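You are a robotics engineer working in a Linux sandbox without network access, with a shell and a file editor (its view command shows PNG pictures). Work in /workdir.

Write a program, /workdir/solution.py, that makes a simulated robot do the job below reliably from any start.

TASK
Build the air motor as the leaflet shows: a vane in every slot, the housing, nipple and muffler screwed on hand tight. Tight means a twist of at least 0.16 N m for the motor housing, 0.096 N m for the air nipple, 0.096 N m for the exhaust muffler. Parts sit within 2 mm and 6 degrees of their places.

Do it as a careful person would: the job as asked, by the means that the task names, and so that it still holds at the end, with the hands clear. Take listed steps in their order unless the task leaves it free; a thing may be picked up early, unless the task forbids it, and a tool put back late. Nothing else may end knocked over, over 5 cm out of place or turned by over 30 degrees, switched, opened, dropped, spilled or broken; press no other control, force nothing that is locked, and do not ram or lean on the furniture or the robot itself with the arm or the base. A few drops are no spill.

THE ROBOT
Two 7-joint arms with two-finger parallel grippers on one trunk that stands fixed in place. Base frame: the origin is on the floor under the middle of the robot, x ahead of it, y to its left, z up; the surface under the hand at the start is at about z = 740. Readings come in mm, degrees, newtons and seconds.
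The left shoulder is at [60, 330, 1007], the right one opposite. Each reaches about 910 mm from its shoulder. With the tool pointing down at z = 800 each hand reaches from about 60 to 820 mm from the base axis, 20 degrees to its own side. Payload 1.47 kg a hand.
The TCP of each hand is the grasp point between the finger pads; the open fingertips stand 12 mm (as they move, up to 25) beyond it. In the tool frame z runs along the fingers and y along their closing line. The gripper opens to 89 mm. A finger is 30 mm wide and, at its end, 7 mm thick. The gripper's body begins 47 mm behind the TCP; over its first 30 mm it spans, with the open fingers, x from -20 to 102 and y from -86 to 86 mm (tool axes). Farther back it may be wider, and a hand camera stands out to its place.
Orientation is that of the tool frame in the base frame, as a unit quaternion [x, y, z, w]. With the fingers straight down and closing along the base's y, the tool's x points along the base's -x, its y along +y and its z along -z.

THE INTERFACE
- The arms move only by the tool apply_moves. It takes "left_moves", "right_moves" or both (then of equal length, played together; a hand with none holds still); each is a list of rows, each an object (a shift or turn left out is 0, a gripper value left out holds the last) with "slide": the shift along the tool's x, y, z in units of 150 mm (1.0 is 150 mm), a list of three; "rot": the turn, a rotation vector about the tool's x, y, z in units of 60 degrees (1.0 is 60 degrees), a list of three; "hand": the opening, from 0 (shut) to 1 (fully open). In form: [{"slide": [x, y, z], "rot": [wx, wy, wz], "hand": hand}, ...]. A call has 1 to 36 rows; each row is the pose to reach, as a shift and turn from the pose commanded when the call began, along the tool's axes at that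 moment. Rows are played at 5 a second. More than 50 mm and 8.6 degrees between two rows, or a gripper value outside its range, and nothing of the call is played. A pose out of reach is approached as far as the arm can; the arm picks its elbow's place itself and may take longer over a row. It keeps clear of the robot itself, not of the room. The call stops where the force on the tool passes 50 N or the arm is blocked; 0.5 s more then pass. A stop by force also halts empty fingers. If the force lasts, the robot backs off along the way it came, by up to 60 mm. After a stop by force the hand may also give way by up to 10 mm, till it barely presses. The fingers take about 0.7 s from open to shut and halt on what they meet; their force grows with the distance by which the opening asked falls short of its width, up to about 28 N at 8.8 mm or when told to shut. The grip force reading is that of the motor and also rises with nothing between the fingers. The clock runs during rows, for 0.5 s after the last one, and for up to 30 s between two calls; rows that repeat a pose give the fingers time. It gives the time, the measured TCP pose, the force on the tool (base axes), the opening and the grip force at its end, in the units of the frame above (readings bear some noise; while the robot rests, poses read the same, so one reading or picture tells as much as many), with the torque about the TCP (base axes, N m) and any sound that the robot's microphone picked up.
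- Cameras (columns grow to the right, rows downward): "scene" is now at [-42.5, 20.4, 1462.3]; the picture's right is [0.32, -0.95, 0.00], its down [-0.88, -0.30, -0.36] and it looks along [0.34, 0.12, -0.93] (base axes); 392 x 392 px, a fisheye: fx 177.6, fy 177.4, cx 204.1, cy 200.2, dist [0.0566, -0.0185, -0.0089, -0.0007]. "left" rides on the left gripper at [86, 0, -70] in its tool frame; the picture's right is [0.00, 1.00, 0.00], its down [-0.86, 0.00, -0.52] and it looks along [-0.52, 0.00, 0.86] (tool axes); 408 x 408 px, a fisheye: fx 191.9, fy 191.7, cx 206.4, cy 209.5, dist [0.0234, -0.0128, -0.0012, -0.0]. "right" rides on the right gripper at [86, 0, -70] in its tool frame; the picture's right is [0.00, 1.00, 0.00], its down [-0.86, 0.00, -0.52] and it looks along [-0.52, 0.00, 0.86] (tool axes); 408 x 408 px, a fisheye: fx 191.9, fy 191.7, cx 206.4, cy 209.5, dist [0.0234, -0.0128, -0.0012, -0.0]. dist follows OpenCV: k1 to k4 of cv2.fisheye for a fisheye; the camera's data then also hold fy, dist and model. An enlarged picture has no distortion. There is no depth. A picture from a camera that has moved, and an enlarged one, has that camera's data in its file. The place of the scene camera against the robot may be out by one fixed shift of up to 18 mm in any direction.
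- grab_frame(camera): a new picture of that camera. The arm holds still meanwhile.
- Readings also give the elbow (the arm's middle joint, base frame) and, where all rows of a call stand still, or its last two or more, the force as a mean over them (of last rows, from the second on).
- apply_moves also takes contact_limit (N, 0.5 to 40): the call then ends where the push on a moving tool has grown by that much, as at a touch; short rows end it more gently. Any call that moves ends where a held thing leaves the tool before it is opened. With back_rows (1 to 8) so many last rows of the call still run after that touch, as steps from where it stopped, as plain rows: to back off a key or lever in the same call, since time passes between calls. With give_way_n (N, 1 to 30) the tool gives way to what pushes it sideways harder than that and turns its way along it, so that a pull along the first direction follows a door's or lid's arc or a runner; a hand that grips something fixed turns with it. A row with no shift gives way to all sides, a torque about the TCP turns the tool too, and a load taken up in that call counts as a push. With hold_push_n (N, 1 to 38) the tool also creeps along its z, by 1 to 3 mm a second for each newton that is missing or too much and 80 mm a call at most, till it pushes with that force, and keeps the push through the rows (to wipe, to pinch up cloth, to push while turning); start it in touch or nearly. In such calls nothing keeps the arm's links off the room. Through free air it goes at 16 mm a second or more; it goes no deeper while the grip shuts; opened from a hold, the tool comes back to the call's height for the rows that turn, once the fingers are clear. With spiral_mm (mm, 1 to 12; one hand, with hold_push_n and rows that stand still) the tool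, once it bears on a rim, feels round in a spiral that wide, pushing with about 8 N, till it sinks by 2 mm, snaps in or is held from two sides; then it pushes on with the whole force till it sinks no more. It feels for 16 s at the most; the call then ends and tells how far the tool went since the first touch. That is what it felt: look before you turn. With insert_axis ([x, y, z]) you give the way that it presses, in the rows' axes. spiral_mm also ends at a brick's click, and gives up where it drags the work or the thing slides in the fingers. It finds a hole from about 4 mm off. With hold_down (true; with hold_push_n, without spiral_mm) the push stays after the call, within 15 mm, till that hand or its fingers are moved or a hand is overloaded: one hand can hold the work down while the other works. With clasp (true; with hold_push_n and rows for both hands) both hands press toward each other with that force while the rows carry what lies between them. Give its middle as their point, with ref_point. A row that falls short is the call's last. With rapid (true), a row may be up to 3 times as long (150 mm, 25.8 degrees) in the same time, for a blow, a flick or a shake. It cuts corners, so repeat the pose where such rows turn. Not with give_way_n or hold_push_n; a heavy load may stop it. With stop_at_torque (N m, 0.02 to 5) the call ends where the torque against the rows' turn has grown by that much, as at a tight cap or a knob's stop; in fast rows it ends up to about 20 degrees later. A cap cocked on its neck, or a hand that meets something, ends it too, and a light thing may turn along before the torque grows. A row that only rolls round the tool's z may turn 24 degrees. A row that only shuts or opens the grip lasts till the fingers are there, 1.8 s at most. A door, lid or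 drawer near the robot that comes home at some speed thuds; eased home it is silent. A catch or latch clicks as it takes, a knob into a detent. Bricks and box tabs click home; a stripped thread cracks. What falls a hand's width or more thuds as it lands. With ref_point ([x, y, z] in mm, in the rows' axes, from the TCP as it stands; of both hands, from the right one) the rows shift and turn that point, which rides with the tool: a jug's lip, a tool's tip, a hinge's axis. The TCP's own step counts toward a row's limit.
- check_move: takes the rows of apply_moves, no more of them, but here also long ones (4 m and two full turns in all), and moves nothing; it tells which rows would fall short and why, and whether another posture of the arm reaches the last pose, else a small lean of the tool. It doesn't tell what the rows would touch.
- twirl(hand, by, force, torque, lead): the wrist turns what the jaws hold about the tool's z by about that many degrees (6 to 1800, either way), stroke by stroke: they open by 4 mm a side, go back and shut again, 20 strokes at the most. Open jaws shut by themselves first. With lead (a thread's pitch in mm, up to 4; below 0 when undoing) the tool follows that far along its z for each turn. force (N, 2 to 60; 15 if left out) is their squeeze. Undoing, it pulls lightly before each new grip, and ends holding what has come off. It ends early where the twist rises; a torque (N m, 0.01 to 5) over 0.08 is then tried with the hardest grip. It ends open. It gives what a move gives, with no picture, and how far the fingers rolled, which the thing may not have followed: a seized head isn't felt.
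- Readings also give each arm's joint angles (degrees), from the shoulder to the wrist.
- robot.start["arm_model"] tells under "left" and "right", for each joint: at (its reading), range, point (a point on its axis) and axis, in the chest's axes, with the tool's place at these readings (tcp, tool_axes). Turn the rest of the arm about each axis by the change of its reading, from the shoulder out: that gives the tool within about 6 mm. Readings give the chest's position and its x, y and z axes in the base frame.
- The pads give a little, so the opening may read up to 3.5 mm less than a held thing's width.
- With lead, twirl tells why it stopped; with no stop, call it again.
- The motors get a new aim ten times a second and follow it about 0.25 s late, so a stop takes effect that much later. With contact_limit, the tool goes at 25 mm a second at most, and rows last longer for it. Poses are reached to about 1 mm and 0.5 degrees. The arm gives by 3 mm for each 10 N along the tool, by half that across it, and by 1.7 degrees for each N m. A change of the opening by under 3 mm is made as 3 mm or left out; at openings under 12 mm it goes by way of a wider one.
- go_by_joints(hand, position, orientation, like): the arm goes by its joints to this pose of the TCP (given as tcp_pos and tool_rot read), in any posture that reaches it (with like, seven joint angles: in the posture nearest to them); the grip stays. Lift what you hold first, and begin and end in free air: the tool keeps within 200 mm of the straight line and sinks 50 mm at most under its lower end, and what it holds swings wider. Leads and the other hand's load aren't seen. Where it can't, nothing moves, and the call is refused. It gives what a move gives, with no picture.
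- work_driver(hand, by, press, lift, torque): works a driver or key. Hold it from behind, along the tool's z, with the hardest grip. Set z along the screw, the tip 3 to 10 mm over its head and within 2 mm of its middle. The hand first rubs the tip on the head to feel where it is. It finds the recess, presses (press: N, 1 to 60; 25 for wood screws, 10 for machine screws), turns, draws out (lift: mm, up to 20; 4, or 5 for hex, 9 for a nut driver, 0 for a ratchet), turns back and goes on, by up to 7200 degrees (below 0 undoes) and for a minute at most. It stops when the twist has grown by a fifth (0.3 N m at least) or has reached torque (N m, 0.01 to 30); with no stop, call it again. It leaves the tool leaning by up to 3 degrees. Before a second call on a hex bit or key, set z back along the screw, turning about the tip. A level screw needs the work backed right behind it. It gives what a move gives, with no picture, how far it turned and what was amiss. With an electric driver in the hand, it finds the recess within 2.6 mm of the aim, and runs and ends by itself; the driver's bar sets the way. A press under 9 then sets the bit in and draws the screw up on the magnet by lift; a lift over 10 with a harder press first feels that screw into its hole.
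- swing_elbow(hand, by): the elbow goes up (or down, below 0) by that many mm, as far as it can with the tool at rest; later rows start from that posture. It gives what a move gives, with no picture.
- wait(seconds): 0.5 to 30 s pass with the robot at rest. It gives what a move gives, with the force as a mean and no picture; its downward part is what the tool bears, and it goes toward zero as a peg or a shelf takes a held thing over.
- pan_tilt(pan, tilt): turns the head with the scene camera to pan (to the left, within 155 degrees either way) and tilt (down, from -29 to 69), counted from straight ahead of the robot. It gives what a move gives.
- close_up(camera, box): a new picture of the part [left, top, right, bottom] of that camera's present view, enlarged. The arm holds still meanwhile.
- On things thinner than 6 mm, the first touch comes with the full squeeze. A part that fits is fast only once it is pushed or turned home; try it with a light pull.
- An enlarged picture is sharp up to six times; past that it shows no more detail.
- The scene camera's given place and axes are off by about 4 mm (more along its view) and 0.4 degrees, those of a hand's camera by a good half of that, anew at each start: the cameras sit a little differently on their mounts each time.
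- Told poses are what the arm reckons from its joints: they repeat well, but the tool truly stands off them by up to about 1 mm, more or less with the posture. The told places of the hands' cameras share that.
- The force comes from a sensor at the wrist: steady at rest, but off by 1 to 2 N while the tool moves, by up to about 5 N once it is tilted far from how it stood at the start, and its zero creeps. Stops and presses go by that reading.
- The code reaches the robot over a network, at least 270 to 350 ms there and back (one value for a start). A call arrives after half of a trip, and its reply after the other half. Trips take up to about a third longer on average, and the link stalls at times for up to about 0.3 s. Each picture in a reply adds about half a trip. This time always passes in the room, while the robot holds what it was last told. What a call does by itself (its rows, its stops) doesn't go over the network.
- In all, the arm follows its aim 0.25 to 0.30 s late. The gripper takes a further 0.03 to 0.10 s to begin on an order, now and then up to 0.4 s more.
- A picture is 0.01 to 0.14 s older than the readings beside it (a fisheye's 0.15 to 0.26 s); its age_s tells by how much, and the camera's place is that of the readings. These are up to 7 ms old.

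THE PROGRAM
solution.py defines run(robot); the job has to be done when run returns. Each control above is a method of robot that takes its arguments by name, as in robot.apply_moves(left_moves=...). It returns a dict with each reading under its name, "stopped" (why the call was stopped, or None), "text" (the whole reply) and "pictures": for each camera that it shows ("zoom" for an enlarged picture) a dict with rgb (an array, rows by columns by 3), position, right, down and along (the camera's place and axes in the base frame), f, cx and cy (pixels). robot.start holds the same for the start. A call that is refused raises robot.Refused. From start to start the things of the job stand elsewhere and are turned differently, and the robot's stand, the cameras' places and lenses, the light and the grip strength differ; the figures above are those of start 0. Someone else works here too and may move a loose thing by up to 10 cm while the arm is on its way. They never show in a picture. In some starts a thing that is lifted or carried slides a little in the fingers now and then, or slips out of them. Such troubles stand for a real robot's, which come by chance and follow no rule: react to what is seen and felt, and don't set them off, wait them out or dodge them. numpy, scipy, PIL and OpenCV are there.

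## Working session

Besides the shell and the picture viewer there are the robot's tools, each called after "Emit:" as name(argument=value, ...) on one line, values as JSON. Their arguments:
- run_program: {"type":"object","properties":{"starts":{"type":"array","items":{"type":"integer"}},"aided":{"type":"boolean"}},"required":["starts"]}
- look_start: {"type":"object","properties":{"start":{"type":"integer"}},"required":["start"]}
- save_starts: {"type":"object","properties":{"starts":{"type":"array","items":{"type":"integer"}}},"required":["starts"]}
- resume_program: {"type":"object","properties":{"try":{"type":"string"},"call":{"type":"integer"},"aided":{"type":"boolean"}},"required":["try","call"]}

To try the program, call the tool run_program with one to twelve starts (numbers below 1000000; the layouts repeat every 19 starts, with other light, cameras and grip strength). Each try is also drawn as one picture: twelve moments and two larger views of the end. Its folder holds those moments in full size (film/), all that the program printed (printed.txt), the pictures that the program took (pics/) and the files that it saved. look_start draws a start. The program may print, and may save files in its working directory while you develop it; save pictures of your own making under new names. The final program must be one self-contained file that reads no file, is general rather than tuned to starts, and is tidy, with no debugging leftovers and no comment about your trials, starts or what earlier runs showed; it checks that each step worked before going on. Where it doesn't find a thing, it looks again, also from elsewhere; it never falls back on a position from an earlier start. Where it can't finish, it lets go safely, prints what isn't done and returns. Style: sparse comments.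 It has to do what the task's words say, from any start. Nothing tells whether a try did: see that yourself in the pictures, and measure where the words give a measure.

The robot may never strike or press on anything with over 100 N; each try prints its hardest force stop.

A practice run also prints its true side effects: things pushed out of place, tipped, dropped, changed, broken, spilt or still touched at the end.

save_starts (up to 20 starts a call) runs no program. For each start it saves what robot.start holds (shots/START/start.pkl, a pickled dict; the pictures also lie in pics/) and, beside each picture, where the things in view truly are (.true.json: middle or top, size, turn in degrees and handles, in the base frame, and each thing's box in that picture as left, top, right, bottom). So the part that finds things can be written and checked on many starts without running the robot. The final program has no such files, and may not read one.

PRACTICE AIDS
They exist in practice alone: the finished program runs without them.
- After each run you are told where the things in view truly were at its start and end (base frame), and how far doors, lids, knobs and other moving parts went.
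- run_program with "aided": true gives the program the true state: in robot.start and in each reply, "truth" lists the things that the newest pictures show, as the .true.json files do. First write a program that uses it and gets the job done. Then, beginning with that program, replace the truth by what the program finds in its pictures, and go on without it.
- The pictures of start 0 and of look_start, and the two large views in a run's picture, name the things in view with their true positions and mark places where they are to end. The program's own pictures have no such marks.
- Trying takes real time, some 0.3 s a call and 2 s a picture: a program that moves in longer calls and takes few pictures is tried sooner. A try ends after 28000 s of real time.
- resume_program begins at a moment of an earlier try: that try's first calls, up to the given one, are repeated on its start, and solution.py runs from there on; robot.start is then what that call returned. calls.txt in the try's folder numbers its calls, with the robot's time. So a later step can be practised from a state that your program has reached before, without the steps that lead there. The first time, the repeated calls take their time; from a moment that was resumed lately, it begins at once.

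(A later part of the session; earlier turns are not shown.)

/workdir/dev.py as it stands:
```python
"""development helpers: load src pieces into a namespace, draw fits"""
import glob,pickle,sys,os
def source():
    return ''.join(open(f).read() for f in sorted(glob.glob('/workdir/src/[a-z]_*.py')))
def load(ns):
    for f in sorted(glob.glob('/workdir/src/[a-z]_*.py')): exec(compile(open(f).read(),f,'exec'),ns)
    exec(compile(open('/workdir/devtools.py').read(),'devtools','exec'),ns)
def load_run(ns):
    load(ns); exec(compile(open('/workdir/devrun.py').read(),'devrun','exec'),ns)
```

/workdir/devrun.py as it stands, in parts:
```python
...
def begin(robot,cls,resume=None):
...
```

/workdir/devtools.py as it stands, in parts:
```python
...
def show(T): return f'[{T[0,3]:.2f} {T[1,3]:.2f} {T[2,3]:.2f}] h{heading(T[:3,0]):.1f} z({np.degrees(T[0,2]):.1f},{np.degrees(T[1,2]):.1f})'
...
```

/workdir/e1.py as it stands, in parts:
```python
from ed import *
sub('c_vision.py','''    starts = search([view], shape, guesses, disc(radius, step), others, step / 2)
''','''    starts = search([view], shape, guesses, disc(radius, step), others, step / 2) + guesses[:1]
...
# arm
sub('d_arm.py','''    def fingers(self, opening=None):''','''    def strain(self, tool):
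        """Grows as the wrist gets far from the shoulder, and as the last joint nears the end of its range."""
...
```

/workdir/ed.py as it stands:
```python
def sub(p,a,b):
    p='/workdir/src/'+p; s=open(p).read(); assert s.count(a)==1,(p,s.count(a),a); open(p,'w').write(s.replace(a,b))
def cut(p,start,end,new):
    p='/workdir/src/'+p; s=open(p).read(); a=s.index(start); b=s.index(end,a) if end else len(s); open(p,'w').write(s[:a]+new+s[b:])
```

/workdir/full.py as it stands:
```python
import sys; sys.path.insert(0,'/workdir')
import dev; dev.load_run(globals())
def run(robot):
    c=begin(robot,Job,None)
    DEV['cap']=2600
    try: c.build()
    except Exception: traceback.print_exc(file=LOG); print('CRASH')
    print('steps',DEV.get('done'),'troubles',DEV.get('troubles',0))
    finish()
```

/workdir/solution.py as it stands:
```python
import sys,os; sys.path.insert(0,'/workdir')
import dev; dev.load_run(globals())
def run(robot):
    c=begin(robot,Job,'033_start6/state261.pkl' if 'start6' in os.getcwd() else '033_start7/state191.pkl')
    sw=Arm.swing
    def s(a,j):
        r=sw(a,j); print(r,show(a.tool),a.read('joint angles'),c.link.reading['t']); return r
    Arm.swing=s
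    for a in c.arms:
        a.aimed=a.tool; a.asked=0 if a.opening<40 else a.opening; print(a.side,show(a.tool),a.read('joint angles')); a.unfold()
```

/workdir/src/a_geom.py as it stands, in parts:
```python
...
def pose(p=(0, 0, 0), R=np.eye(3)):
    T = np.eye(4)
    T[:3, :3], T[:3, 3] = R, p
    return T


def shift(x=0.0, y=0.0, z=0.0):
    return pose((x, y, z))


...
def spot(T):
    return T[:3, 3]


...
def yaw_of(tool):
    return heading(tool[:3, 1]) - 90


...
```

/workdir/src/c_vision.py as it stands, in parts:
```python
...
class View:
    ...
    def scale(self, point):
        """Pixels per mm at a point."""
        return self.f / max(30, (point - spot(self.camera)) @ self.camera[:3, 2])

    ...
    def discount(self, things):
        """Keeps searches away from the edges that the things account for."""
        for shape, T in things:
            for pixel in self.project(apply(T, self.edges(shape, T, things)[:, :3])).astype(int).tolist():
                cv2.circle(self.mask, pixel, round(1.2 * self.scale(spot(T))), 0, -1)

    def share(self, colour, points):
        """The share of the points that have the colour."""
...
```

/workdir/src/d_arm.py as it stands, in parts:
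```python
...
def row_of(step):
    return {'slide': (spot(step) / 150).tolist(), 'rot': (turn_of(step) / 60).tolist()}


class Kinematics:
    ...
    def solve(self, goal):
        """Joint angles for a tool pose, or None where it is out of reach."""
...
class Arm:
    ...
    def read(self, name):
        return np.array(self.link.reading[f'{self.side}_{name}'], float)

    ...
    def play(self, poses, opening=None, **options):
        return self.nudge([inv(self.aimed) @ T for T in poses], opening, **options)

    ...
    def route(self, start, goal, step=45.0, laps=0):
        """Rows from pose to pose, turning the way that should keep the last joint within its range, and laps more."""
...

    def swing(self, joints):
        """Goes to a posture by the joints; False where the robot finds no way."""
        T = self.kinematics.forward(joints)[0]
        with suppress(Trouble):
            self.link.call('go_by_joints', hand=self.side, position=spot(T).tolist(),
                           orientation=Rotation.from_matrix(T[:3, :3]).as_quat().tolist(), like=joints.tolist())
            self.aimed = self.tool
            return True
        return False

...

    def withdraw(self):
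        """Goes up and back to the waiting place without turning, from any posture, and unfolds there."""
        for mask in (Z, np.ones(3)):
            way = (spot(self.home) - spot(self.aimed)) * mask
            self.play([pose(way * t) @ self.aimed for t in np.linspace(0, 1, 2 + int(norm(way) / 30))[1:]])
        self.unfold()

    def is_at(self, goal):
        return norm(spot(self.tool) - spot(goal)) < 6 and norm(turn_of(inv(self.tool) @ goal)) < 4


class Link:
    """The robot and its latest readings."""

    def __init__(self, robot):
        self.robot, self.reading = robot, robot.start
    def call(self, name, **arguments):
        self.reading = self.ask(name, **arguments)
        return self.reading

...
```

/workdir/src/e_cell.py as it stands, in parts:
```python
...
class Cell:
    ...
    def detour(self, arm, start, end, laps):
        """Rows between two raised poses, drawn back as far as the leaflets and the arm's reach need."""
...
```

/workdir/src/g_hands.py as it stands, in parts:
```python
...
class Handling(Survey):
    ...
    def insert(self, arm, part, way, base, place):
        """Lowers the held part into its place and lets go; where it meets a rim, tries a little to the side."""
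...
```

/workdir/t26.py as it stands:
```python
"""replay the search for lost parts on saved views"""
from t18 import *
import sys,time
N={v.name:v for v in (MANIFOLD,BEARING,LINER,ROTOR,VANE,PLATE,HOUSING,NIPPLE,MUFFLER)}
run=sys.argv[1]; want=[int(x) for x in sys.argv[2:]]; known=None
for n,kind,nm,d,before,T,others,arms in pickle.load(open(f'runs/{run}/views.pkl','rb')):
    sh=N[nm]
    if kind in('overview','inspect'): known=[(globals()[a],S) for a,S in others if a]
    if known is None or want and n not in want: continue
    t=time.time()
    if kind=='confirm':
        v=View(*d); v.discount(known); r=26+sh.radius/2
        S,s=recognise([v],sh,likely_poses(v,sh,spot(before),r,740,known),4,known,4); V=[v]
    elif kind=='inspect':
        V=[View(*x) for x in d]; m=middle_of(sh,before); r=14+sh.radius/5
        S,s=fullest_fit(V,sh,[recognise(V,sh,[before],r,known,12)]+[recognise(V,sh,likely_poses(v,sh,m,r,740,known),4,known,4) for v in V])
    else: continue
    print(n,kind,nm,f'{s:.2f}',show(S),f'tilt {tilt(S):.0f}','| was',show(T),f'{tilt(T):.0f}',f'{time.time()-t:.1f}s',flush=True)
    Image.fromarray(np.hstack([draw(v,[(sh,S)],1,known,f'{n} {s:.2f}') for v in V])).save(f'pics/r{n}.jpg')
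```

```bash
cd /workdir && cat > e3.py <<'E'
from ed import *
cut('d_arm.py','    def swing(self, joints):','    def is_at','''    def withdraw(self):
        """Goes up and back to the waiting place without turning, and takes the posture with the widest reach there."""
        for mask in (Z, np.ones(3)):
            way = (spot(self.home) - spot(self.aimed)) * mask
            self.play([pose(way * t) @ self.aimed for t in np.linspace(0, 1, 2 + int(norm(way) / 30))[1:]])
            if mask is Z and self.read('joint angles')[1] > 0:
                self.link.call('swing_elbow', hand=self.side, by=150)
                self.aimed = self.tool
        with suppress(Trouble):
            self.link.call('go_by_joints', hand=self.side, position=spot(self.home).tolist(),
                           orientation=Rotation.from_matrix(self.home[:3, :3]).as_quat().tolist(),
                           like=self.kinematics.solve(self.home).tolist())
        self.aimed = self.tool

''')
sub('c_vision.py','''        """Keeps searches away from the edges that the things account for."""''','''        """Blanks the edges that the things account for."""''')
sub('c_vision.py','''self.scale(spot(T))), 0, -1)
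''','''self.scale(spot(T))), 0, -1)
        self.flows = {0: self.flow * self.mask[..., None]}
''')
E
python3 e3.py;  python3 t26.py 033_start0 486 499 506 514 518 529 533 590| cut -c1-100; for s in 1 2 5 7; do python3 t26.py 033_start$s | grep confirm | awk '{print $1,$3,$4,$5,$6,$7,"was",$14,$15,$16}' > pics/d$s.txt & if [ $s = 2 ]; then wait; fi; done; wait; for s in 1 2 5 7; do grep " confirm " runs/033_start$s/log.txt | awk '{gsub(/\[/,"",$1); print $1,$5}' > pics/e$s.txt; awk 'NR==FNR{a[$1]=$2;next} (a[$1]>0.4||$3>0.4){printf "%s %s %s>%s; ",$1,$2,a[$1],$3}END{print ""}' pics/e$s.txt pics/d$s.txt; done
```

```text
486 confirm bearing 0.41 [673.05 -88.14 764.27] h-138.3 z(-30.2,35.8) tilt 55 | was [670.36 -85.18 7
499 confirm bearing 0.55 [673.85 -104.78 750.29] h-0.2 z(-0.2,-57.3) tilt 89 | was [670.53 -85.51 76
506 confirm bearing 0.68 [673.48 -105.63 749.95] h-0.3 z(-0.3,-57.3) tilt 88 | was [670.33 -85.82 76
514 confirm bearing 0.47 [669.67 -84.40 762.09] h-159.0 z(-8.6,12.3) tilt 15 | was [669.54 -83.15 76
518 confirm bearing 0.38 [666.43 -84.05 761.41] h30.5 z(14.1,-22.1) tilt 27 | was [668.30 -84.99 762
529 confirm bearing 0.48 [669.14 -121.29 749.66] h-1.2 z(-1.7,-41.4) tilt 46 | was [667.90 -83.66 76
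533 confirm bearing 0.57 [666.28 -104.43 752.43] h0.4 z(0.4,-57.3) tilt 88 | was [672.37 -85.06 762.
590 confirm bearing 0.36 [666.05 -84.14 761.50] h29.9 z(13.6,-23.9) tilt 29 | was [666.02 -85.47 768
Still running in the background as job /tmp/bash_jobs.1000/aae6a389006f (pid 9430).
```

```bash
cd /workdir && wc -l pics/d?.txt; cat /tmp/bash_jobs.1000/aae6a389006f/stdout | tail -5; ps aux | grep t26 | head -3
```

```text
  58 pics/d1.txt
   0 pics/d2.txt
  58 total
514 confirm bearing 0.47 [669.67 -84.40 762.09] h-159.0 z(-8.6,12.3) tilt 15 | was [669.54 -83.15 76
518 confirm bearing 0.38 [666.43 -84.05 761.41] h30.5 z(14.1,-22.1) tilt 27 | was [668.30 -84.99 762
529 confirm bearing 0.48 [669.14 -121.29 749.66] h-1.2 z(-1.7,-41.4) tilt 46 | was [667.90 -83.66 76
533 confirm bearing 0.57 [666.28 -104.43 752.43] h0.4 z(0.4,-57.3) tilt 88 | was [672.37 -85.06 762.
590 confirm bearing 0.36 [666.05 -84.14 761.50] h29.9 z(13.6,-23.9) tilt 29 | was [666.02 -85.47 768
agent     9574  0.0  0.0   4320  2700 ?        S    07:18   0:00 grep t26
```

```bash
cd /workdir && kill -- -$(cat /tmp/bash_jobs.1000/aae6a389006f/pid); (python3 t26.py 033_start2 $(grep " confirm " runs/033_start2/log.txt | awk '$5>0.45{gsub(/\[/,"",$1); print $1}' | head -22) | awk '{print $1,$3,$4}' > pics/d2.txt &  python3 t26.py 033_start5 $(grep " confirm " runs/033_start5/log.txt | awk '$5>0.4{gsub(/\[/,"",$1); print $1}' | head -22) | awk '{print $1,$3,$4}' > pics/d5.txt; wait); for s in 1 2 5; do grep " confirm " runs/033_start$s/log.txt | awk '{gsub(/\[/,"",$1); print $1,$5}' > pics/e$s.txt; sed -i 's/ end / plate /' pics/d$s.txt; awk 'NR==FNR{a[$1]=$2;next} (a[$1]>0.4||$3>0.4){printf "%s %s %s>%s; ",$1,$2,a[$1],$3}END{print ""}' pics/e$s.txt pics/d$s.txt; done
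```

```text
257 vane 0.75>0.75; 258 vane 0.76>0.76; 325 plate plate>plate; 401 housing 0.85>0.85; 508 nipple 0.51>0.20; 509 nipple 0.54>0.16; 523 nipple 0.58>0.58; 525 nipple 0.63>0.21; 526 nipple 0.62>0.25; 527 nipple 0.66>0.13; 547 nipple 0.48>0.48; 550 nipple 0.48>0.20; 579 nipple 0.58>0.21; 580 nipple 0.55>0.21; 581 nipple 0.57>0.18; 595 nipple 0.59>0.59; 596 nipple 0.57>0.26; 597 nipple 0.69>0.31; 598 nipple 0.57>0.09; 738 muffler 0.63>0.63; 762 muffler 0.58>0.58; 763 muffler 0.42>0.42; 786 muffler 0.61>0.61; 810 muffler 0.62>0.62; 811 muffler 0.63>0.63; 837 muffler 0.55>0.55; 862 muffler 0.63>0.63; 888 muffler 0.70>0.70; 
37 nipple 0.51>0.51; 50 rotor 0.57>0.58; 64 plate plate>plate; 65 liner 0.86>0.87; 110 bearing 0.99>0.99; 138 bearing 0.99>0.99; 215 rotor 0.63>0.63; 216 rotor 0.61>0.61; 357 vane 0.76>0.76; 457 vane 0.83>0.83; 480 vane 0.91>0.91; 511 vane 0.72>0.72; 609 vane 0.92>0.92; 639 vane 0.85>0.85; 662 vane 0.91>0.91; 685 vane 0.91>0.91; 715 vane 0.85>0.85; 746 vane 0.87>0.87; 769 vane 0.93>0.93; 782 vane 0.94>0.94; 
39 plate plate>plate; 42 rotor 0.72>0.74; 47 liner 0.83>0.83; 86 liner 0.89>0.89; 366 plate plate>plate; 640 muffler 0.66>0.66; 641 muffler 0.64>0.64; 
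```

```bash
cd /workdir && python3 lint.py | grep -v "undefined note"; cp full.py solution.py
```

```text
undefined show in transit
undefined show in pick
undefined DEV in build
unused globals ['Job']
unused methods ['build']
unknown attrs []
long lines [] lines 1902
```

Emit:
run_program(starts=[56,57,58,59,61,62,63,64,65,66])

```text
start 56: the program ran to its end; ended at 318 s after 212 calls; force stops 0; side effects: none; picture: runs/039_start56/film.png
truly, at the start (base frame, mm): motor bearing middle [680.0, -133.0, 768.0], turned -90.0 degrees; motor bearing middle [680.0, -189.0, 768.0], turned -90.0 degrees; cylinder liner middle [651.0, 326.0, 758.0], turned -3.0 degrees; slotted rotor middle [622.0, -285.0, 780.0], turned 60.0 degrees; rotor vane middle [560.0, 415.0, 762.0], turned 0.0 degrees; rotor vane middle [560.0, 379.0, 762.0], turned 0.0 degrees; rotor vane middle [560.0, 343.0, 762.0], turned 0.0 degrees; rotor vane middle [560.0, 307.0, 762.0], turned 0.0 degrees; rotor vane middle [560.0, 271.0, 762.0], turned 0.0 degrees; rotor vane middle [560.0, 235.0, 762.0], turned 0.0 degrees; end plate middle [574.0, 106.0, 747.0], turned -48.0 degrees; motor housing middle [555.0, -79.0, 774.0], turned -21.0 degrees; air nipple middle [541.0, -157.0, 748.0], turned 110.0 degrees; exhaust muffler middle [692.0, -335.0, 748.0], turned 153.0 degrees
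truly, at the end (base frame, mm): motor bearing middle [479.0, 79.0, 744.0], turned -96.0 degrees; motor bearing middle [680.0, -189.0, 768.0], turned -90.0 degrees; cylinder liner middle [651.0, 326.0, 758.0], turned -3.0 degrees; slotted rotor middle [622.0, -285.0, 780.0], turned 60.0 degrees; end plate middle [574.0, 106.0, 747.0], turned -48.0 degrees; motor housing middle [555.0, -79.0, 774.0], turned -21.0 degrees; air nipple middle [541.0, -157.0, 748.0], turned 110.0 degrees; exhaust muffler middle [692.0, -335.0, 748.0], turned 153.0 degrees
Not done: first bearing and all after it (the left arm fell short of its aim).
steps 1 troubles 12

start 57: the program ran to its end; ended at 1500 s after 612 calls; force stops 1, the hardest at 80 N; side effects: motor vane3 is still touched; picture: runs/039_start57/film.png
truly, at the start (base frame, mm): motor bearing middle [680.0, -233.0, 768.0], turned -90.0 degrees; motor bearing middle [680.0, -289.0, 768.0], turned -90.0 degrees; cylinder liner middle [515.0, 429.0, 758.0], turned -164.0 degrees; slotted rotor middle [559.0, -49.0, 780.0], turned -48.0 degrees; rotor vane middle [560.0, 315.0, 762.0], turned 0.0 degrees; rotor vane middle [560.0, 279.0, 762.0], turned 0.0 degrees; rotor vane middle [560.0, 243.0, 762.0], turned 0.0 degrees; rotor vane middle [560.0, 207.0, 762.0], turned 0.0 degrees; rotor vane middle [560.0, 171.0, 762.0], turned 0.0 degrees; rotor vane middle [560.0, 135.0, 762.0], turned 0.0 degrees; end plate middle [765.0, 366.0, 747.0], turned 85.0 degrees; motor housing middle [468.0, -106.0, 774.0], turned 153.0 degrees; air nipple middle [545.0, -195.0, 748.0], turned 137.0 degrees; exhaust muffler middle [571.0, -130.0, 748.0], turned -61.0 degrees; motor manifold middle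 [670.0, -20.0, 777.0], turned -90.0 degrees; fuse leaflet middle [876.0, -240.0, 873.0], turned 90.0 degrees
truly, at the end (base frame, mm): motor bearing middle [635.0, -20.0, 770.0], turned -88.0 degrees; motor bearing middle [680.0, -289.0, 768.0], turned -90.0 degrees; cylinder liner middle [635.0, -19.0, 792.0], turned -90.0 degrees; slotted rotor middle [635.0, -20.0, 806.0], turned -74.0 degrees; rotor vane middle [621.0, -24.0, 792.0], turned -164.0 degrees; rotor vane middle [40.0, -415.0, 741.0], turned -98.0 degrees; end plate middle [765.0, 366.0, 747.0], turned 85.0 degrees; motor housing middle [468.0, -106.0, 774.0], turned 153.0 degrees; air nipple middle [545.0, -195.0, 748.0], turned 137.0 degrees; exhaust muffler middle [571.0, -130.0, 748.0], turned -61.0 degrees; filter lid middle [545.0, 650.0, 754.0], turned -90.0 degrees; filter element middle [545.0, 730.0, 751.0], turned -90.0 degrees
Not done: vane 3 and all after it (the vane is not to be seen).
steps 6 troubles 9

start 58: the program ran to its end; ended at 1073 s after 418 calls; force stops 0; side effects: none; picture: runs/039_start58/film.png
truly, at the start (base frame, mm): motor bearing middle [530.0, -283.0, 768.0], turned -90.0 degrees; motor bearing middle [530.0, -339.0, 768.0], turned -90.0 degrees; cylinder liner middle [427.0, -8.0, 758.0], turned 149.0 degrees; slotted rotor middle [333.0, -131.0, 780.0], turned 38.0 degrees; rotor vane middle [410.0, 265.0, 762.0], turned 0.0 degrees; rotor vane middle [410.0, 157.0, 762.0], turned 0.0 degrees; rotor vane middle [410.0, 121.0, 762.0], turned 0.0 degrees; rotor vane middle [410.0, 85.0, 762.0], turned 0.0 degrees; end plate middle [531.0, 238.0, 747.0], turned 132.0 degrees; motor housing middle [389.0, -261.0, 774.0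], turned -3.0 degrees; air nipple middle [436.0, -85.0, 748.0], turned 57.0 degrees; exhaust muffler middle [484.0, -347.0, 748.0], turned 143.0 degrees; fuse leaflet middle [726.0, -290.0, 873.0], turned 90.0 degrees; motor manifold middle [520.0, -70.0, 777.0], turned -90.0 degrees; motor leaflet middle [699.0, 182.0, 873.0], turned -87.0 degrees
truly, at the end (base frame, mm): motor bearing middle [520.0, -70.0, 770.0], turned -90.0 degrees; motor bearing middle [530.0, -339.0, 768.0], turned -90.0 degrees; cylinder liner middle [331.0, -41.0, 758.0], turned 59.0 degrees; slotted rotor middle [333.0, -131.0, 780.0], turned 38.0 degrees; rotor vane middle [410.0, 265.0, 762.0], turned 0.0 degrees; end plate middle [531.0, 238.0, 747.0], turned 132.0 degrees; motor housing middle [389.0, -261.0, 774.0], turned -3.0 degrees; air nipple middle [436.0, -85.0, 748.0], turned 57.0 degrees; exhaust muffler middle [484.0, -347.0, 748.0], turned 143.0 degrees; filter lid middle [395.0, 600.0, 754.0], turned -90.0 degrees; oil dipstick middle [535.0, 582.0, 785.0], turned -90.0 degrees; filter element middle [395.0, 680.0, 751.0], turned -90.0 degrees; acorn nut middle [465.0, 635.0, 750.0], turned -90.0 degrees; acorn nut middle [465.0, 685.0, 750.0], turned -90.0 degrees; stud washer middle [535.0, 635.0, 760.0], turned -90.0 degrees; stud washer middle [535.0, 685.0, 760.0], turned -90.0 degrees
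Not done: liner and all after it (the right arm fell short of its aim).
steps 2 troubles 16

start 59: the program ran to its end; ended at 1114 s after 694 calls; force stops 0; side effects: none; picture: runs/039_start59/film.png
truly, at the start (base frame, mm): motor bearing middle [630.0, -233.0, 768.0], turned -90.0 degrees; motor bearing middle [630.0, -289.0, 768.0], turned -90.0 degrees; cylinder liner middle [431.0, 308.0, 758.0], turned 63.0 degrees; slotted rotor middle [442.0, 25.0, 780.0], turned 180.0 degrees; rotor vane middle [510.0, 315.0, 762.0], turned 0.0 degrees; rotor vane middle [510.0, 279.0, 762.0], turned 0.0 degrees; rotor vane middle [510.0, 243.0, 762.0], turned 0.0 degrees; rotor vane middle [510.0, 207.0, 762.0], turned 0.0 degrees; rotor vane middle [510.0, 171.0, 762.0], turned 0.0 degrees; rotor vane middle [510.0, 135.0, 762.0], turned 0.0 degrees; end plate middle [619.0, 297.0, 747.0], turned 34.0 degrees; motor housing middle [473.0, -138.0, 774.0], turned 133.0 degrees; air nipple middle [582.0, -253.0, 748.0], turned -35.0 degrees; exhaust muffler middle [486.0, -225.0, 748.0], turned -12.0 degrees; motor manifold middle [620.0, -20.0, 777.0], turned -90.0 degrees
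truly, at the end (base frame, mm): motor bearing middle [620.0, -20.0, 770.0], turned 91.0 degrees; motor bearing middle [620.0, -20.0, 820.0], turned -91.0 degrees; cylinder liner middle [621.0, -20.0, 792.0], turned -89.0 degrees; slotted rotor middle [620.0, -20.0, 806.0], turned -90.0 degrees; end plate middle [620.0, -20.0, 817.0], turned -91.0 degrees; motor housing middle [621.0, -20.0, 797.0], turned -54.0 degrees; air nipple middle [621.0, 46.0, 779.0], turned 60.0 degrees; exhaust muffler middle [486.0, -225.0, 748.0], turned -12.0 degrees; filter lid middle [495.0, 650.0, 754.0], turned -90.0 degrees; filter element middle [495.0, 730.0, 751.0], turned -90.0 degrees; oil dipstick middle [635.0, 632.0, 785.0], turned -90.0 degrees; acorn nut middle [565.0, 685.0, 750.0], turned -90.0 degrees
Not done: screwing down the nipple and all after it (the left arm fell short of its aim).
steps 15 troubles 15

start 61: the program ran to its end; ended at 1222 s after 719 calls; force stops 0; side effects: none; picture: runs/039_start61/film.png
truly, at the start (base frame, mm): motor bearing middle [580.0, -83.0, 768.0], turned -90.0 degrees; motor bearing middle [580.0, -139.0, 768.0], turned -90.0 degrees; cylinder liner middle [557.0, 321.0, 758.0], turned -62.0 degrees; slotted rotor middle [474.0, 108.0, 780.0], turned 149.0 degrees; rotor vane middle [460.0, 465.0, 762.0], turned 0.0 degrees; rotor vane middle [460.0, 429.0, 762.0], turned 0.0 degrees; rotor vane middle [460.0, 393.0, 762.0], turned 0.0 degrees; rotor vane middle [460.0, 357.0, 762.0], turned 0.0 degrees; rotor vane middle [460.0, 321.0, 762.0], turned 0.0 degrees; rotor vane middle [460.0, 285.0, 762.0], turned 0.0 degrees; end plate middle [382.0, 450.0, 747.0], turned -101.0 degrees; motor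 housing middle [469.0, -142.0, 774.0], turned 86.0 degrees; air nipple middle [397.0, -305.0, 748.0], turned 28.0 degrees; exhaust muffler middle [427.0, 1.0, 748.0], turned -96.0 degrees; filter lid middle [445.0, 800.0, 754.0], turned -90.0 degrees; filter element middle [445.0, 880.0, 751.0], turned -90.0 degrees
truly, at the end (base frame, mm): motor bearing middle [536.0, 129.0, 770.0], turned -90.0 degrees; motor bearing middle [536.0, 130.0, 820.0], turned 44.0 degrees; cylinder liner middle [536.0, 130.0, 792.0], turned -91.0 degrees; slotted rotor middle [536.0, 129.0, 806.0], turned 164.0 degrees; rotor vane middle [532.0, 115.0, 792.0], turned -106.0 degrees; rotor vane middle [546.0, 119.0, 792.0], turned -46.0 degrees; rotor vane middle [540.0, 143.0, 792.0], turned 74.0 degrees; rotor vane middle [526.0, 140.0, 792.0], turned 134.0 degrees; rotor vane middle [550.0, 133.0, 792.0], turned -164.0 degrees; end plate middle [536.0, 130.0, 817.0], turned -91.0 degrees; motor housing middle [536.0, 129.0, 797.0], turned 111.0 degrees; air nipple middle [536.0, 195.0, 779.0], turned 59.0 degrees; exhaust muffler middle [427.0, 1.0, 748.0], turned -96.0 degrees; filter lid middle [445.0, 800.0, 754.0], turned -90.0 degrees
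Not done: screwing down the nipple and all after it (the left arm fell short of its aim).
steps 15 troubles 12

start 62: the program ran to its end; ended at 1403 s after 708 calls; force stops 0; side effects: none; picture: runs/039_start62/film.png
truly, at the start (base frame, mm): motor bearing middle [580.0, -83.0, 768.0], turned -90.0 degrees; motor bearing middle [580.0, -139.0, 768.0], turned -90.0 degrees; cylinder liner middle [574.0, 322.0, 758.0], turned 114.0 degrees; slotted rotor middle [456.0, 78.0, 780.0], turned -16.0 degrees; rotor vane middle [460.0, 465.0, 762.0], turned 0.0 degrees; rotor vane middle [460.0, 429.0, 762.0], turned 0.0 degrees; rotor vane middle [460.0, 393.0, 762.0], turned 0.0 degrees; rotor vane middle [460.0, 357.0, 762.0], turned 0.0 degrees; rotor vane middle [460.0, 321.0, 762.0], turned 0.0 degrees; rotor vane middle [460.0, 285.0, 762.0], turned 0.0 degrees; end plate middle [461.0, 195.0, 747.0], turned -152.0 degrees; motor housing middle [424.0, -8.0, 774.0], turned -172.0 degrees; air nipple middle [410.0, -141.0, 748.0], turned 177.0 degrees; exhaust muffler middle [488.0, -82.0, 748.0], turned 1.0 degrees; motor manifold middle [570.0, 130.0, 777.0], turned -90.0 degrees; fuse leaflet middle [776.0, -90.0, 873.0], turned 90.0 degrees
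truly, at the end (base frame, mm): motor bearing middle [570.0, 130.0, 770.0], turned 9.0 degrees; motor bearing middle [580.0, -139.0, 768.0], turned -90.0 degrees; cylinder liner middle [570.0, 130.0, 792.0], turned -90.0 degrees; slotted rotor middle [570.0, 130.0, 806.0], turned 152.0 degrees; rotor vane middle [396.0, 386.0, 741.0], turned 104.0 degrees; end plate middle [461.0, 195.0, 747.0], turned -152.0 degrees; motor housing middle [424.0, -8.0, 774.0], turned -172.0 degrees; air nipple middle [410.0, -141.0, 748.0], turned 177.0 degrees; exhaust muffler middle [487.0, -82.0, 748.0], turned -1.0 degrees; filter lid middle [445.0, 800.0, 754.0], turned -90.0 degrees
Not done: vane 6 and all after it (the right arm fell short of its aim).
steps 9 troubles 18

start 63: the program ran to its end; ended at 1190 s after 445 calls; force stops 0; side effects: none; picture: runs/039_start63/film.png
truly, at the start (base frame, mm): motor bearing middle [580.0, -183.0, 768.0], turned -90.0 degrees; motor bearing middle [580.0, -239.0, 768.0], turned -90.0 degrees; cylinder liner middle [376.0, 255.0, 758.0], turned 8.0 degrees; slotted rotor middle [493.0, -354.0, 780.0], turned 168.0 degrees; rotor vane middle [460.0, 365.0, 762.0], turned 0.0 degrees; rotor vane middle [460.0, 329.0, 762.0], turned 0.0 degrees; rotor vane middle [460.0, 293.0, 762.0], turned 0.0 degrees; rotor vane middle [460.0, 257.0, 762.0], turned 0.0 degrees; rotor vane middle [460.0, 221.0, 762.0], turned 0.0 degrees; rotor vane middle [460.0, 185.0, 762.0], turned 0.0 degrees; end plate middle [608.0, 179.0, 747.0], turned 160.0 degrees; motor housing middle [443.0, 43.0, 774.0], turned 91.0 degrees; air nipple middle [485.0, -38.0, 748.0], turned -92.0 degrees; exhaust muffler middle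 [490.0, -262.0, 748.0], turned -165.0 degrees; motor manifold middle [570.0, 30.0, 777.0], turned -90.0 degrees; motor leaflet middle [815.0, 274.0, 873.0], turned -106.0 degrees
truly, at the end (base frame, mm): motor bearing middle [556.0, 30.0, 770.0], turned 90.0 degrees; motor bearing middle [580.0, -239.0, 768.0], turned -90.0 degrees; cylinder liner middle [556.0, 30.0, 792.0], turned -89.0 degrees; slotted rotor middle [380.0, -60.0, 780.0], turned 136.0 degrees; rotor vane middle [460.0, 365.0, 762.0], turned 0.0 degrees; end plate middle [608.0, 179.0, 747.0], turned 160.0 degrees; motor housing middle [443.0, 43.0, 774.0], turned 91.0 degrees; air nipple middle [485.0, -38.0, 748.0], turned -92.0 degrees; exhaust muffler middle [490.0, -262.0, 748.0], turned -165.0 degrees; filter lid middle [445.0, 700.0, 754.0], turned -90.0 degrees; oil dipstick middle [585.0, 682.0, 785.0], turned -90.0 degrees; acorn nut middle [515.0, 735.0, 750.0], turned -90.0 degrees; filter element middle [445.0, 780.0, 751.0], turned -90.0 degrees
Not done: rotor and all after it (the right arm fell short of its aim).
steps 3 troubles 16

start 64: the program ran to its end; ended at 497 s after 316 calls; force stops 0; side effects: motor liner is still touched; picture: runs/039_start64/film.png
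truly, at the start (base frame, mm): motor bearing middle [630.0, -83.0, 768.0], turned -90.0 degrees; motor bearing middle [630.0, -139.0, 768.0], turned -90.0 degrees; cylinder liner middle [484.0, 209.0, 758.0], turned 22.0 degrees; slotted rotor middle [520.0, -127.0, 780.0], turned -143.0 degrees; rotor vane middle [510.0, 465.0, 762.0], turned 0.0 degrees; rotor vane middle [510.0, 429.0, 762.0], turned 0.0 degrees; rotor vane middle [510.0, 393.0, 762.0], turned 0.0 degrees; rotor vane middle [510.0, 357.0, 762.0], turned 0.0 degrees; rotor vane middle [510.0, 321.0, 762.0], turned 0.0 degrees; rotor vane middle [510.0, 285.0, 762.0], turned 0.0 degrees; end plate middle [608.0, 387.0, 747.0], turned 147.0 degrees; motor housing middle [520.0, -19.0, 774.0], turned -11.0 degrees; air nipple middle [520.0, 54.0, 748.0], turned -61.0 degrees; exhaust muffler middle [424.0, 110.0, 748.0], turned -148.0 degrees
truly, at the end (base frame, mm): motor bearing middle [620.0, 130.0, 770.0], turned -33.0 degrees; motor bearing middle [630.0, -139.0, 768.0], turned -90.0 degrees; cylinder liner middle [301.0, 451.0, 962.0], turned 55.0 degrees; slotted rotor middle [520.0, -127.0, 780.0], turned -143.0 degrees; end plate middle [608.0, 387.0, 747.0], turned 147.0 degrees; motor housing middle [520.0, -19.0, 774.0], turned -11.0 degrees; air nipple middle [520.0, 54.0, 748.0], turned -61.0 degrees; exhaust muffler middle [424.0, 110.0, 748.0], turned -148.0 degrees
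Not done: liner and all after it (the left arm fell short of its aim).
steps 2 troubles 14

start 65: the program ran to its end; ended at 792 s after 305 calls; force stops 0; side effects: none; picture: runs/039_start65/film.png
truly, at the start (base frame, mm): motor bearing middle [530.0, -183.0, 768.0], turned -90.0 degrees; motor bearing middle [530.0, -239.0, 768.0], turned -90.0 degrees; cylinder liner middle [400.0, 82.0, 758.0], turned 161.0 degrees; slotted rotor middle [463.0, -401.0, 780.0], turned -23.0 degrees; rotor vane middle [410.0, 365.0, 762.0], turned 0.0 degrees; rotor vane middle [410.0, 329.0, 762.0], turned 0.0 degrees; rotor vane middle [410.0, 293.0, 762.0], turned 0.0 degrees; rotor vane middle [410.0, 257.0, 762.0], turned 0.0 degrees; rotor vane middle [410.0, 221.0, 762.0], turned 0.0 degrees; rotor vane middle [410.0, 185.0, 762.0], turned 0.0 degrees; end plate middle [524.0, 392.0, 747.0], turned -101.0 degrees; motor housing middle [357.0, -31.0, 774.0], turned -127.0 degrees; air nipple middle [358.0, -123.0, 748.0], turned -52.0 degrees; exhaust muffler middle [414.0, -228.0, 748.0], turned -55.0 degrees; motor manifold middle [520.0, 30.0, 777.0], turned -90.0 degrees; fuse leaflet middle [726.0, -190.0, 873.0], turned 90.0 degrees
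truly, at the end (base frame, mm): motor bearing middle [530.0, -183.0, 768.0], turned -90.0 degrees; motor bearing middle [530.0, -239.0, 768.0], turned -90.0 degrees; cylinder liner middle [400.0, 82.0, 758.0], turned 161.0 degrees; slotted rotor middle [463.0, -401.0, 780.0], turned -23.0 degrees; end plate middle [524.0, 392.0, 747.0], turned -101.0 degrees; motor housing middle [357.0, -31.0, 774.0], turned -127.0 degrees; air nipple middle [358.0, -123.0, 748.0], turned -52.0 degrees; exhaust muffler middle [414.0, -228.0, 748.0], turned -55.0 degrees; filter lid middle [395.0, 700.0, 754.0], turned -90.0 degrees; oil dipstick middle [535.0, 682.0, 785.0], turned -90.0 degrees; acorn nut middle [465.0, 735.0, 750.0], turned -90.0 degrees; filter element middle [395.0, 780.0, 751.0], turned -90.0 degrees; acorn nut middle [465.0, 785.0, 750.0], turned -90.0 degrees
Not done: first bearing and all after it (the right arm fell short of its aim).
steps 1 troubles 12

start 66: the program ran to its end; ended at 1223 s after 710 calls; force stops 0; side effects: none; picture: runs/039_start66/film.png
truly, at the start (base frame, mm): motor bearing middle [630.0, -283.0, 768.0], turned -90.0 degrees; motor bearing middle [630.0, -339.0, 768.0], turned -90.0 degrees; cylinder liner middle [443.0, -133.0, 758.0], turned 24.0 degrees; slotted rotor middle [528.0, -15.0, 780.0], turned -84.0 degrees; rotor vane middle [510.0, 265.0, 762.0], turned 0.0 degrees; rotor vane middle [510.0, 229.0, 762.0], turned 0.0 degrees; rotor vane middle [510.0, 193.0, 762.0], turned 0.0 degrees; rotor vane middle [510.0, 157.0, 762.0], turned 0.0 degrees; rotor vane middle [510.0, 121.0, 762.0], turned 0.0 degrees; rotor vane middle [510.0, 85.0, 762.0], turned 0.0 degrees; end plate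 middle [585.0, 191.0, 747.0], turned -4.0 degrees; motor housing middle [492.0, -434.0, 774.0], turned -136.0 degrees; air nipple middle [538.0, -305.0, 748.0], turned -164.0 degrees; exhaust muffler middle [680.0, -346.0, 748.0], turned -125.0 degrees; motor manifold middle [620.0, -70.0, 777.0], turned -90.0 degrees
truly, at the end (base frame, mm): motor bearing middle [620.0, -70.0, 770.0], turned 89.0 degrees; motor bearing middle [620.0, -70.0, 820.0], turned 148.0 degrees; cylinder liner middle [620.0, -70.0, 792.0], turned -91.0 degrees; slotted rotor middle [620.0, -70.0, 806.0], turned 119.0 degrees; end plate middle [620.0, -70.0, 817.0], turned -91.0 degrees; motor housing middle [620.0, -71.0, 797.0], turned -130.0 degrees; air nipple middle [620.0, -5.0, 775.0], turned 77.0 degrees; exhaust muffler middle [619.0, -137.0, 774.0], turned 122.0 degrees; filter lid middle [495.0, 600.0, 754.0], turned -90.0 degrees; filter element middle [495.0, 680.0, 751.0], turned -90.0 degrees; acorn nut middle [565.0, 635.0, 750.0], turned -90.0 degrees; oil dipstick middle [635.0, 582.0, 785.0], turned -90.0 degrees; acorn nut middle [565.0, 685.0, 750.0], turned -90.0 degrees
The air motor is built.
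steps 17 troubles 2
```

```bash
cd /workdir; for s in 56 58 59 63 65 57; do echo "## $s"; grep -E "SHORT|TROUBLE|STOP" runs/039_start$s/log.txt | head -3 | cut -c1-230; done; grep "=====" runs/039_start66/log.txt | cut -c1-150
```

```text
## 56
[75 121s] TROUBLE the bearing is not at the height at which it was seen
[91 137s] TROUBLE the right wrist cannot turn that far
[94 137s] TROUBLE the right wrist cannot turn that far
## 58
[68 111s] SHORT right [529.38 -284.08 833.00] h-90.1 z(-0.0,0.0) [440.00 -349.00 933.10] h119.7 z(0.0,0.0) [-123.7 -115.6   45.5  129.2   84.3  139.7  175.3] t: 110.6
[77 134s] SHORT right [529.38 -284.08 833.00] h-90.1 z(-0.0,0.0) [439.50 -349.90 933.60] h119.7 z(0.0,0.3) [-124.2 -115.6   45.2  129.1   84.3  140.1  175.1] t: 133.8
[80 144s] TROUBLE the right arm fell short of its aim
## 59
[260 420s] TROUBLE the left wrist cannot turn that far
[265 424s] TROUBLE the left wrist cannot turn that far
[274 443s] TROUBLE the hand cannot bring the vane to its place
## 63
[68 120s] SHORT right [579.52 -183.96 833.01] h-90.2 z(0.0,0.0) [-71.40 -804.20 877.70] h134.5 z(0.0,0.0) [-147.7   14.2   44.3  119.5  -12.8   51.   129.4] t: 119.7
[78 150s] SHORT right [579.52 -183.96 833.01] h-90.2 z(0.0,0.0) [-90.00 -792.00 878.50] h131.3 z(-0.2,0.1) [-149.9   12.6   43.7  120.9  -11.5   50.5  129.2] t: 149.5
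[82 164s] TROUBLE the right arm fell short of its aim
## 65
[79 126s] SHORT right [529.47 -183.74 833.00] h-90.3 z(-0.0,0.0) [-52.50 -785.80 877.80] h134.7 z(-0.1,0.1) [-148.4    9.3   45.7  124.5   -8.9   49.6  128.1] t: 126.2
[88 155s] SHORT right [529.47 -183.74 833.00] h-90.3 z(-0.0,0.0) [-68.90 -777.20 878.80] h131.8 z(-0.2,-0.1) [-94.4   5.7 -11.8 125.7   1.5  48.7 120.9] t: 155.1
[91 168s] TROUBLE the right arm fell short of its aim
## 57
[119 185s] STOP stopped in row 4 (left hand): the held thing left the tool; the commanded pose is now the measured one
[119 187s] TROUBLE the left arm stopped on its way: stopped in row 4 (left hand): the held thing left the tool; the commanded pose is now the measured one
[244 399s] TROUBLE the right wrist cannot turn that far
[0 0s] ===== 0 finding the parts [  46.  -11.  -17. -151.] [  82.  -30.  -48. -139.]
[44 67s] ===== 1 first bearing [-29.  10.  40. -76.] [ -19.  -43.   -5. -112.]
[80 132s] ===== 2 liner [ -41.  -43.   11. -125.] [-12.  48.  51. -43.]
[100 166s] ===== 3 rotor [ -41.  -43.   11. -125.] [ -2.  40.  36. 115.]
[132 220s] ===== 4 vane 1 [ -41.  -43.   11. -125.] [  6.  35.  26. -87.]
[156 260s] ===== 5 vane 2 [ 15.  52.  35. 136.] [ -28.  -42.    1. -117.]
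[178 297s] ===== 6 vane 3 [  8.  64.  64. -92.] [ -28.  -42.    1. -117.]
[200 334s] ===== 7 vane 4 [ 18.  67.  56. -38.] [ -28.  -42.    1. -117.]
[222 368s] ===== 8 vane 5 [17. 62. 42. 76.] [ -28.  -42.    1. -117.]
[247 409s] ===== 9 vane 6 [-123.   81.  135.  -60.] [   5.   34.   28. -112.]
[269 444s] ===== 10 end plate [-123.   81.  135.  -60.] [26. 36. -3. 53.]
[291 486s] ===== 11 second bearing [ 11.  64.  60. -22.] [  8. -48. -26. -96.]
[327 552s] ===== 12 putting on the housing [-123.   81.  135.  -60.] [ 46.  36. -28. 135.]
[385 655s] ===== 13 screwing down the housing [-123.   81.  135.  -60.] [ 34.  34. -12.   6.]
[448 765s] ===== 14 putting on the nipple [-123.   81.  135.  -60.] [ 43.  36. -24.  72.]
[476 820s] ===== 15 screwing down the nipple [-123.   81.  135.  -60.] [ 13.  40.  36. -69.]
[572 978s] ===== 16 putting on the muffler [-123.   81.  135.  -60.] [  3.  50.  41. -69.]
[613 1054s] ===== 17 screwing down the muffler [ 30.  68.  51. -73.] [ -26.  -42.   -0. -116.]
```

```bash
cd /workdir && sed -n 60,82p runs/039_start63/calls.txt; grep -E "^\[(5[5-9]|6[0-9]) " runs/039_start63/log.txt | cut -c1-200;  grep -A10 -m1 SHORT runs/039_start63/log.txt | tail -3 | cut -c1-200; grep -E "^\[(7[0-9]|8[0-9]|9[0-4]) " runs/039_start56/log.txt | cut -c1-200
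```

```text
60 96.0 s close_up
61 96.9 s check_move
62 103.8 s apply_moves
63 104.2 s check_move
64 104.7 s check_move
65 105.8 s apply_moves
66 108.6 s apply_moves
67 116.7 s apply_moves
68 119.7 s apply_moves
69 121.7 s apply_moves
70 122.9 s swing_elbow
71 127.3 s apply_moves
72 133.6 s go_by_joints
73 133.9 s check_move
74 134.4 s check_move
75 135.6 s apply_moves
76 138.3 s apply_moves
77 146.4 s apply_moves
78 149.5 s apply_moves
79 151.5 s apply_moves
80 152.7 s swing_elbow
81 157.2 s apply_moves
82 163.5 s go_by_joints
[55 88s] down off [-0.38  0.08 -0.64] [-0.1  0.2 -0. ] F [-0.5  0.3  0.3] 
[56 90s] grip off [-0.28  0.28 -0.24] [0.  0.2 0. ] F [-0.3 -0.2  0.1] 65.5 
[60 96s] see manifold 0.76 [555.94 29.65 739.74] h90.3 z(0.2,0.0) d [-0.48 -0.31 -0.42] r [ 0.1 -0.1  0.2]
[60 96s] plan bearing right [579.52 -183.96 793.01] h-90.2 z(0.0,0.0) [556.16 29.66 799.75] h-89.7 z(-0.2,-0.0)
[68 120s] SHORT right [579.52 -183.96 833.01] h-90.2 z(0.0,0.0) [-71.40 -804.20 877.70] h134.5 z(0.0,0.0) [-147.7   14.2   44.3  119.5  -12.8   51.   129.4] t: 119.7
left_joint angles: [-6.9, -44.3, -14.7, 146.9, -10.8, 76.6, -1
[78 150s] SHORT right [579.52 -183.96 833.01] h-90.2 z(0.0,0.0) [-90.00 -792.00 878.50] h131.3 z(-0.2,0.1) [-149.9   12.6   43.7  120.9  -11.5   50.5  129.2] t: 149.5
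left_tcp_pos: [299.9, 449.3, 1001.0]
[72 115s] see bearing 0.75 [678.59 -133.68 763.95] h1.2 z(-0.0,0.0) d [ 1.78 42.69 23.97] r [-0.  -0.   0.8]
[75 121s] TROUBLE the bearing is not at the height at which it was seen
[88 137s] inspect bearing 0.94 [677.86 -132.07 762.69] h-9.8 z(0.2,-0.2) seed [ 678.59 -133.68  769.95]
[88 137s] plan bearing right [677.87 -132.08 791.71] h-99.8 z(-0.0,0.0) [477.87 80.07 769.02] h-60.1 z(0.0,0.0)
[91 137s] TROUBLE the right wrist cannot turn that far
[91 137s] plan bearing right [677.87 -132.08 791.71] h-99.8 z(-0.0,0.0) [477.87 80.07 769.02] h-60.1 z(0.0,0.0)
[94 137s] TROUBLE the right wrist cannot turn that far
[94 137s] plan bearing right [677.87 -132.08 791.71] h-99.8 z(-0.0,0.0) [477.87 80.07 769.02] h-60.1 z(0.0,0.0)
```

```bash
cd /workdir && cat > solution.py <<'E'
import sys,os; sys.path.insert(0,'/workdir')
import dev; dev.load_run(globals())
import glob
def run(robot):
    st=sorted(glob.glob('/workdir/runs/039_start63/state*.pkl'),key=lambda f:int(f.split('state')[-1][:-4]))[1]
    c=begin(robot,Job,st[len('/workdir/runs/'):]); a=c.arms[1]; a.aimed=a.tool
    print(show(a.tool),a.read('joint angles'))
    goal=pose((579.52,-183.96,833.01))@aim(89.8)
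    end=shift(z=57)@goal
    def chk(P):
        r=robot.check_move(right_moves=[row_of(inv(a.aimed)@T) for T in P]); print(len(P),r['text'][:700])
    for laps in (0,-1):
        rows=arm_rows=a.route(a.aimed,a.aimed,25)+c.detour(a,a.aimed,end,laps)+a.route(end,goal,25)+[goal]*2
        print([round(yaw_of(T)) for T in rows][:50])
        chk(rows[::-1-len(rows)//30][::-1])
    for T in c.detour(a,a.aimed,end,0):
        a.play([T]); print(show(a.tool),a.read('joint angles'))
E
```

```text
(no output)
```

Emit:
resume_program(try="039_start63", call=62)

```text
start 63: the program ran to its end; ended at 131 s after 25 calls; force stops 0; side effects: none; picture: runs/040_start63/film.png
truly, at the start (base frame, mm): motor bearing middle [580.0, -183.0, 768.0], turned -90.0 degrees; motor bearing middle [580.0, -239.0, 768.0], turned -90.0 degrees; cylinder liner middle [376.0, 255.0, 758.0], turned 8.0 degrees; slotted rotor middle [493.0, -354.0, 780.0], turned 168.0 degrees; rotor vane middle [460.0, 365.0, 762.0], turned 0.0 degrees; rotor vane middle [460.0, 329.0, 762.0], turned 0.0 degrees; rotor vane middle [460.0, 293.0, 762.0], turned 0.0 degrees; rotor vane middle [460.0, 257.0, 762.0], turned 0.0 degrees; rotor vane middle [460.0, 221.0, 762.0], turned 0.0 degrees; rotor vane middle [460.0, 185.0, 762.0], turned 0.0 degrees; end plate middle [608.0, 179.0, 747.0], turned 160.0 degrees; motor housing middle [443.0, 43.0, 774.0], turned 91.0 degrees; air nipple middle [485.0, -38.0, 748.0], turned -92.0 degrees; exhaust muffler middle [490.0, -262.0, 748.0], turned -165.0 degrees; motor manifold middle [570.0, 30.0, 777.0], turned -90.0 degrees; motor leaflet middle [815.0, 274.0, 873.0], turned -106.0 degrees
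truly, at the end (base frame, mm): motor bearing middle [580.0, -183.0, 768.0], turned -90.0 degrees; motor bearing middle [580.0, -239.0, 768.0], turned -90.0 degrees; cylinder liner middle [376.0, 255.0, 758.0], turned 8.0 degrees; slotted rotor middle [493.0, -354.0, 780.0], turned 168.0 degrees; rotor vane middle [460.0, 365.0, 762.0], turned 0.0 degrees; rotor vane middle [460.0, 221.0, 762.0], turned 0.0 degrees; rotor vane middle [460.0, 185.0, 762.0], turned 0.0 degrees; end plate middle [608.0, 179.0, 747.0], turned 160.0 degrees; motor housing middle [443.0, 43.0, 774.0], turned 91.0 degrees; air nipple middle [485.0, -38.0, 748.0], turned -92.0 degrees; exhaust muffler middle [490.0, -262.0, 748.0], turned -165.0 degrees; fuse leaflet middle [776.0, -190.0, 873.0], turned 90.0 degrees; motor manifold middle [556.0, 30.0, 777.0], turned -90.0 degrees; filter lid middle [445.0, 700.0, 754.0], turned -90.0 degrees; oil dipstick middle [585.0, 682.0, 785.0], turned -90.0 degrees; acorn nut middle [515.0, 735.0, 750.0], turned -90.0 degrees
0, -90, -90, -90, -90, -98, -106, -114, -122, -130, -138, -146, -154, -161, -169, -177, -185, -193, -201, -209, -217, -225, -233, -241, -249, -257, -265, 87, 79, 71, 63, 56, 48, 40, 32, 24, 16, 8, 0, -8, -16, -24, -32, -40, -48, -56, -64, -72, -80]
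28 right hand would fall short: row 4, 5, 6, 7, 8, 9, 10, 11, 12, 13, 14, 15, 16, 17, 18, 19, 20, 21, 22, 23, 24, 25, 26, 27, 28 (row 4: the arm would meet the robot's body; short by 19.0 mm and 26.0 degrees; another posture of the arm reaches the last pose)
[312.80 -438.80 994.20] h82.3 z(0.1,0.1) [ -20.   -40.8   -2.7  147.2   -1.7   73.6 -103.9]
[325.00 -427.00 989.40] h74.2 z(0.3,0.0) [-20.8 -39.1   0.5 147.    0.5  72.  -94.8]
[336.60 -415.40 985.30] h66.6 z(0.1,0.2) [-21.5 -37.3   3.5 146.5   2.4  70.7 -86.1]
[348.80 -404.10 980.10] h58.6 z(0.1,0.1) [-23.7 -35.4   7.8 146.    4.9  69.3 -77.7]
[361.30 -392.20 975.50] h50.9 z(0.1,0.0) [-24.5 -33.5  10.9 145.2   6.6  67.8 -68.7]
[372.90 -381.10 970.90] h43.1 z(0.1,0.0) [-25.3 -31.6  13.9 144.4   8.   66.5 -59.7]
[385.10 -369.30 966.30] h35.2 z(-0.3,0.0) [-26.2 -29.   17.1 143.    9.   65.5 -50.1]
[397.60 -357.50 961.30] h27.5 z(-0.1,0.1) [-27.1 -26.9  20.1 141.9  10.   64.1 -41. ]
[409.90 -346.50 956.80] h19.7 z(-0.1,0.1) [-28.1 -24.5  23.1 140.5  10.6  62.8 -31.5]
[421.50 -334.50 952.30] h11.3 z(-0.1,-0.0) [-29.2 -22.3  26.1 139.2  10.9  61.6 -21.3]
[433.50 -322.70 946.40] h3.7 z(0.3,0.0) [-30.  -20.   28.9 138.2  11.1  59.7 -11.8]
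[446.10 -311.50 942.30] h-3.7 z(-0.1,0.0) [-31.1 -16.8  31.8 135.8  10.2  59.   -2. ]
[458.90 -299.50 937.60] h-11.6 z(0.0,-0.0) [-32.  -13.8  34.6 133.9   9.2  57.9   8.6]
[470.80 -287.80 933.40] h-19.6 z(0.0,-0.0) [-32.8 -10.8  37.2 131.9   7.8  57.   19.3]
[481.90 -276.90 927.90] h-27.7 z(0.0,-0.0) [-33.3  -7.5  39.4 130.1   5.7  55.9  30.3]
[494.70 -264.70 922.90] h-35.5 z(0.0,-0.0) [-33.3  -3.7  41.3 127.6   2.9  55.2  41.7]
[506.60 -253.20 918.30] h-43.3 z(-0.0,-0.1) [-32.7   0.2  42.5 125.2  -0.3  54.7  53.2]
[518.80 -242.00 913.60] h-51.0 z(0.1,-0.0) [-31.3   3.9  42.8 122.7  -3.4  54.4  64.4]
[530.80 -230.40 908.90] h-58.8 z(0.0,-0.2) [-33.2   8.4  46.6 119.9  -7.7  54.6  76.5]
[543.10 -219.10 904.30] h-66.7 z(0.0,-0.2) [-29.9  12.2  45.1 116.8 -10.8  54.9  87.5]
[555.60 -207.90 899.60] h-74.6 z(0.1,-0.1) [-26.4  15.7  43.2 113.7 -13.2  55.4  97.9]
[567.60 -195.60 894.80] h-82.5 z(-0.1,-0.1) [-22.6  19.1  41.  110.2 -15.1  56.2 107.7]
[579.40 -184.20 890.00] h-90.2 z(-0.2,-0.1) [-18.8  22.1  38.7 106.8 -16.4  56.9 117.1]
```

```bash
cd /workdir && head -3 runs/040_start63/printed.txt | cut -c1-600
```

```text
[300.40 -450.30 999.40] h90.0 z(0.1,0.1) [ -19.3  -42.5   -5.7  147.1   -3.9   75.3 -112.6]
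[-90, -98, -106, -114, -121, -129, -137, -145, -153, -161, -168, -176, -184, -192, -200, -208, -215, -223, -231, -239, -247, -255, -262, 90, 90, 90, 90, 90, 90]
29 right hand would fall short: row 24, 25, 26, 27, 28, 29 (row 24: joint 7 at its end (1 is at the shoulder); short by 2.0 mm and 35.0 degrees; another posture of the arm reaches the last pose)
```

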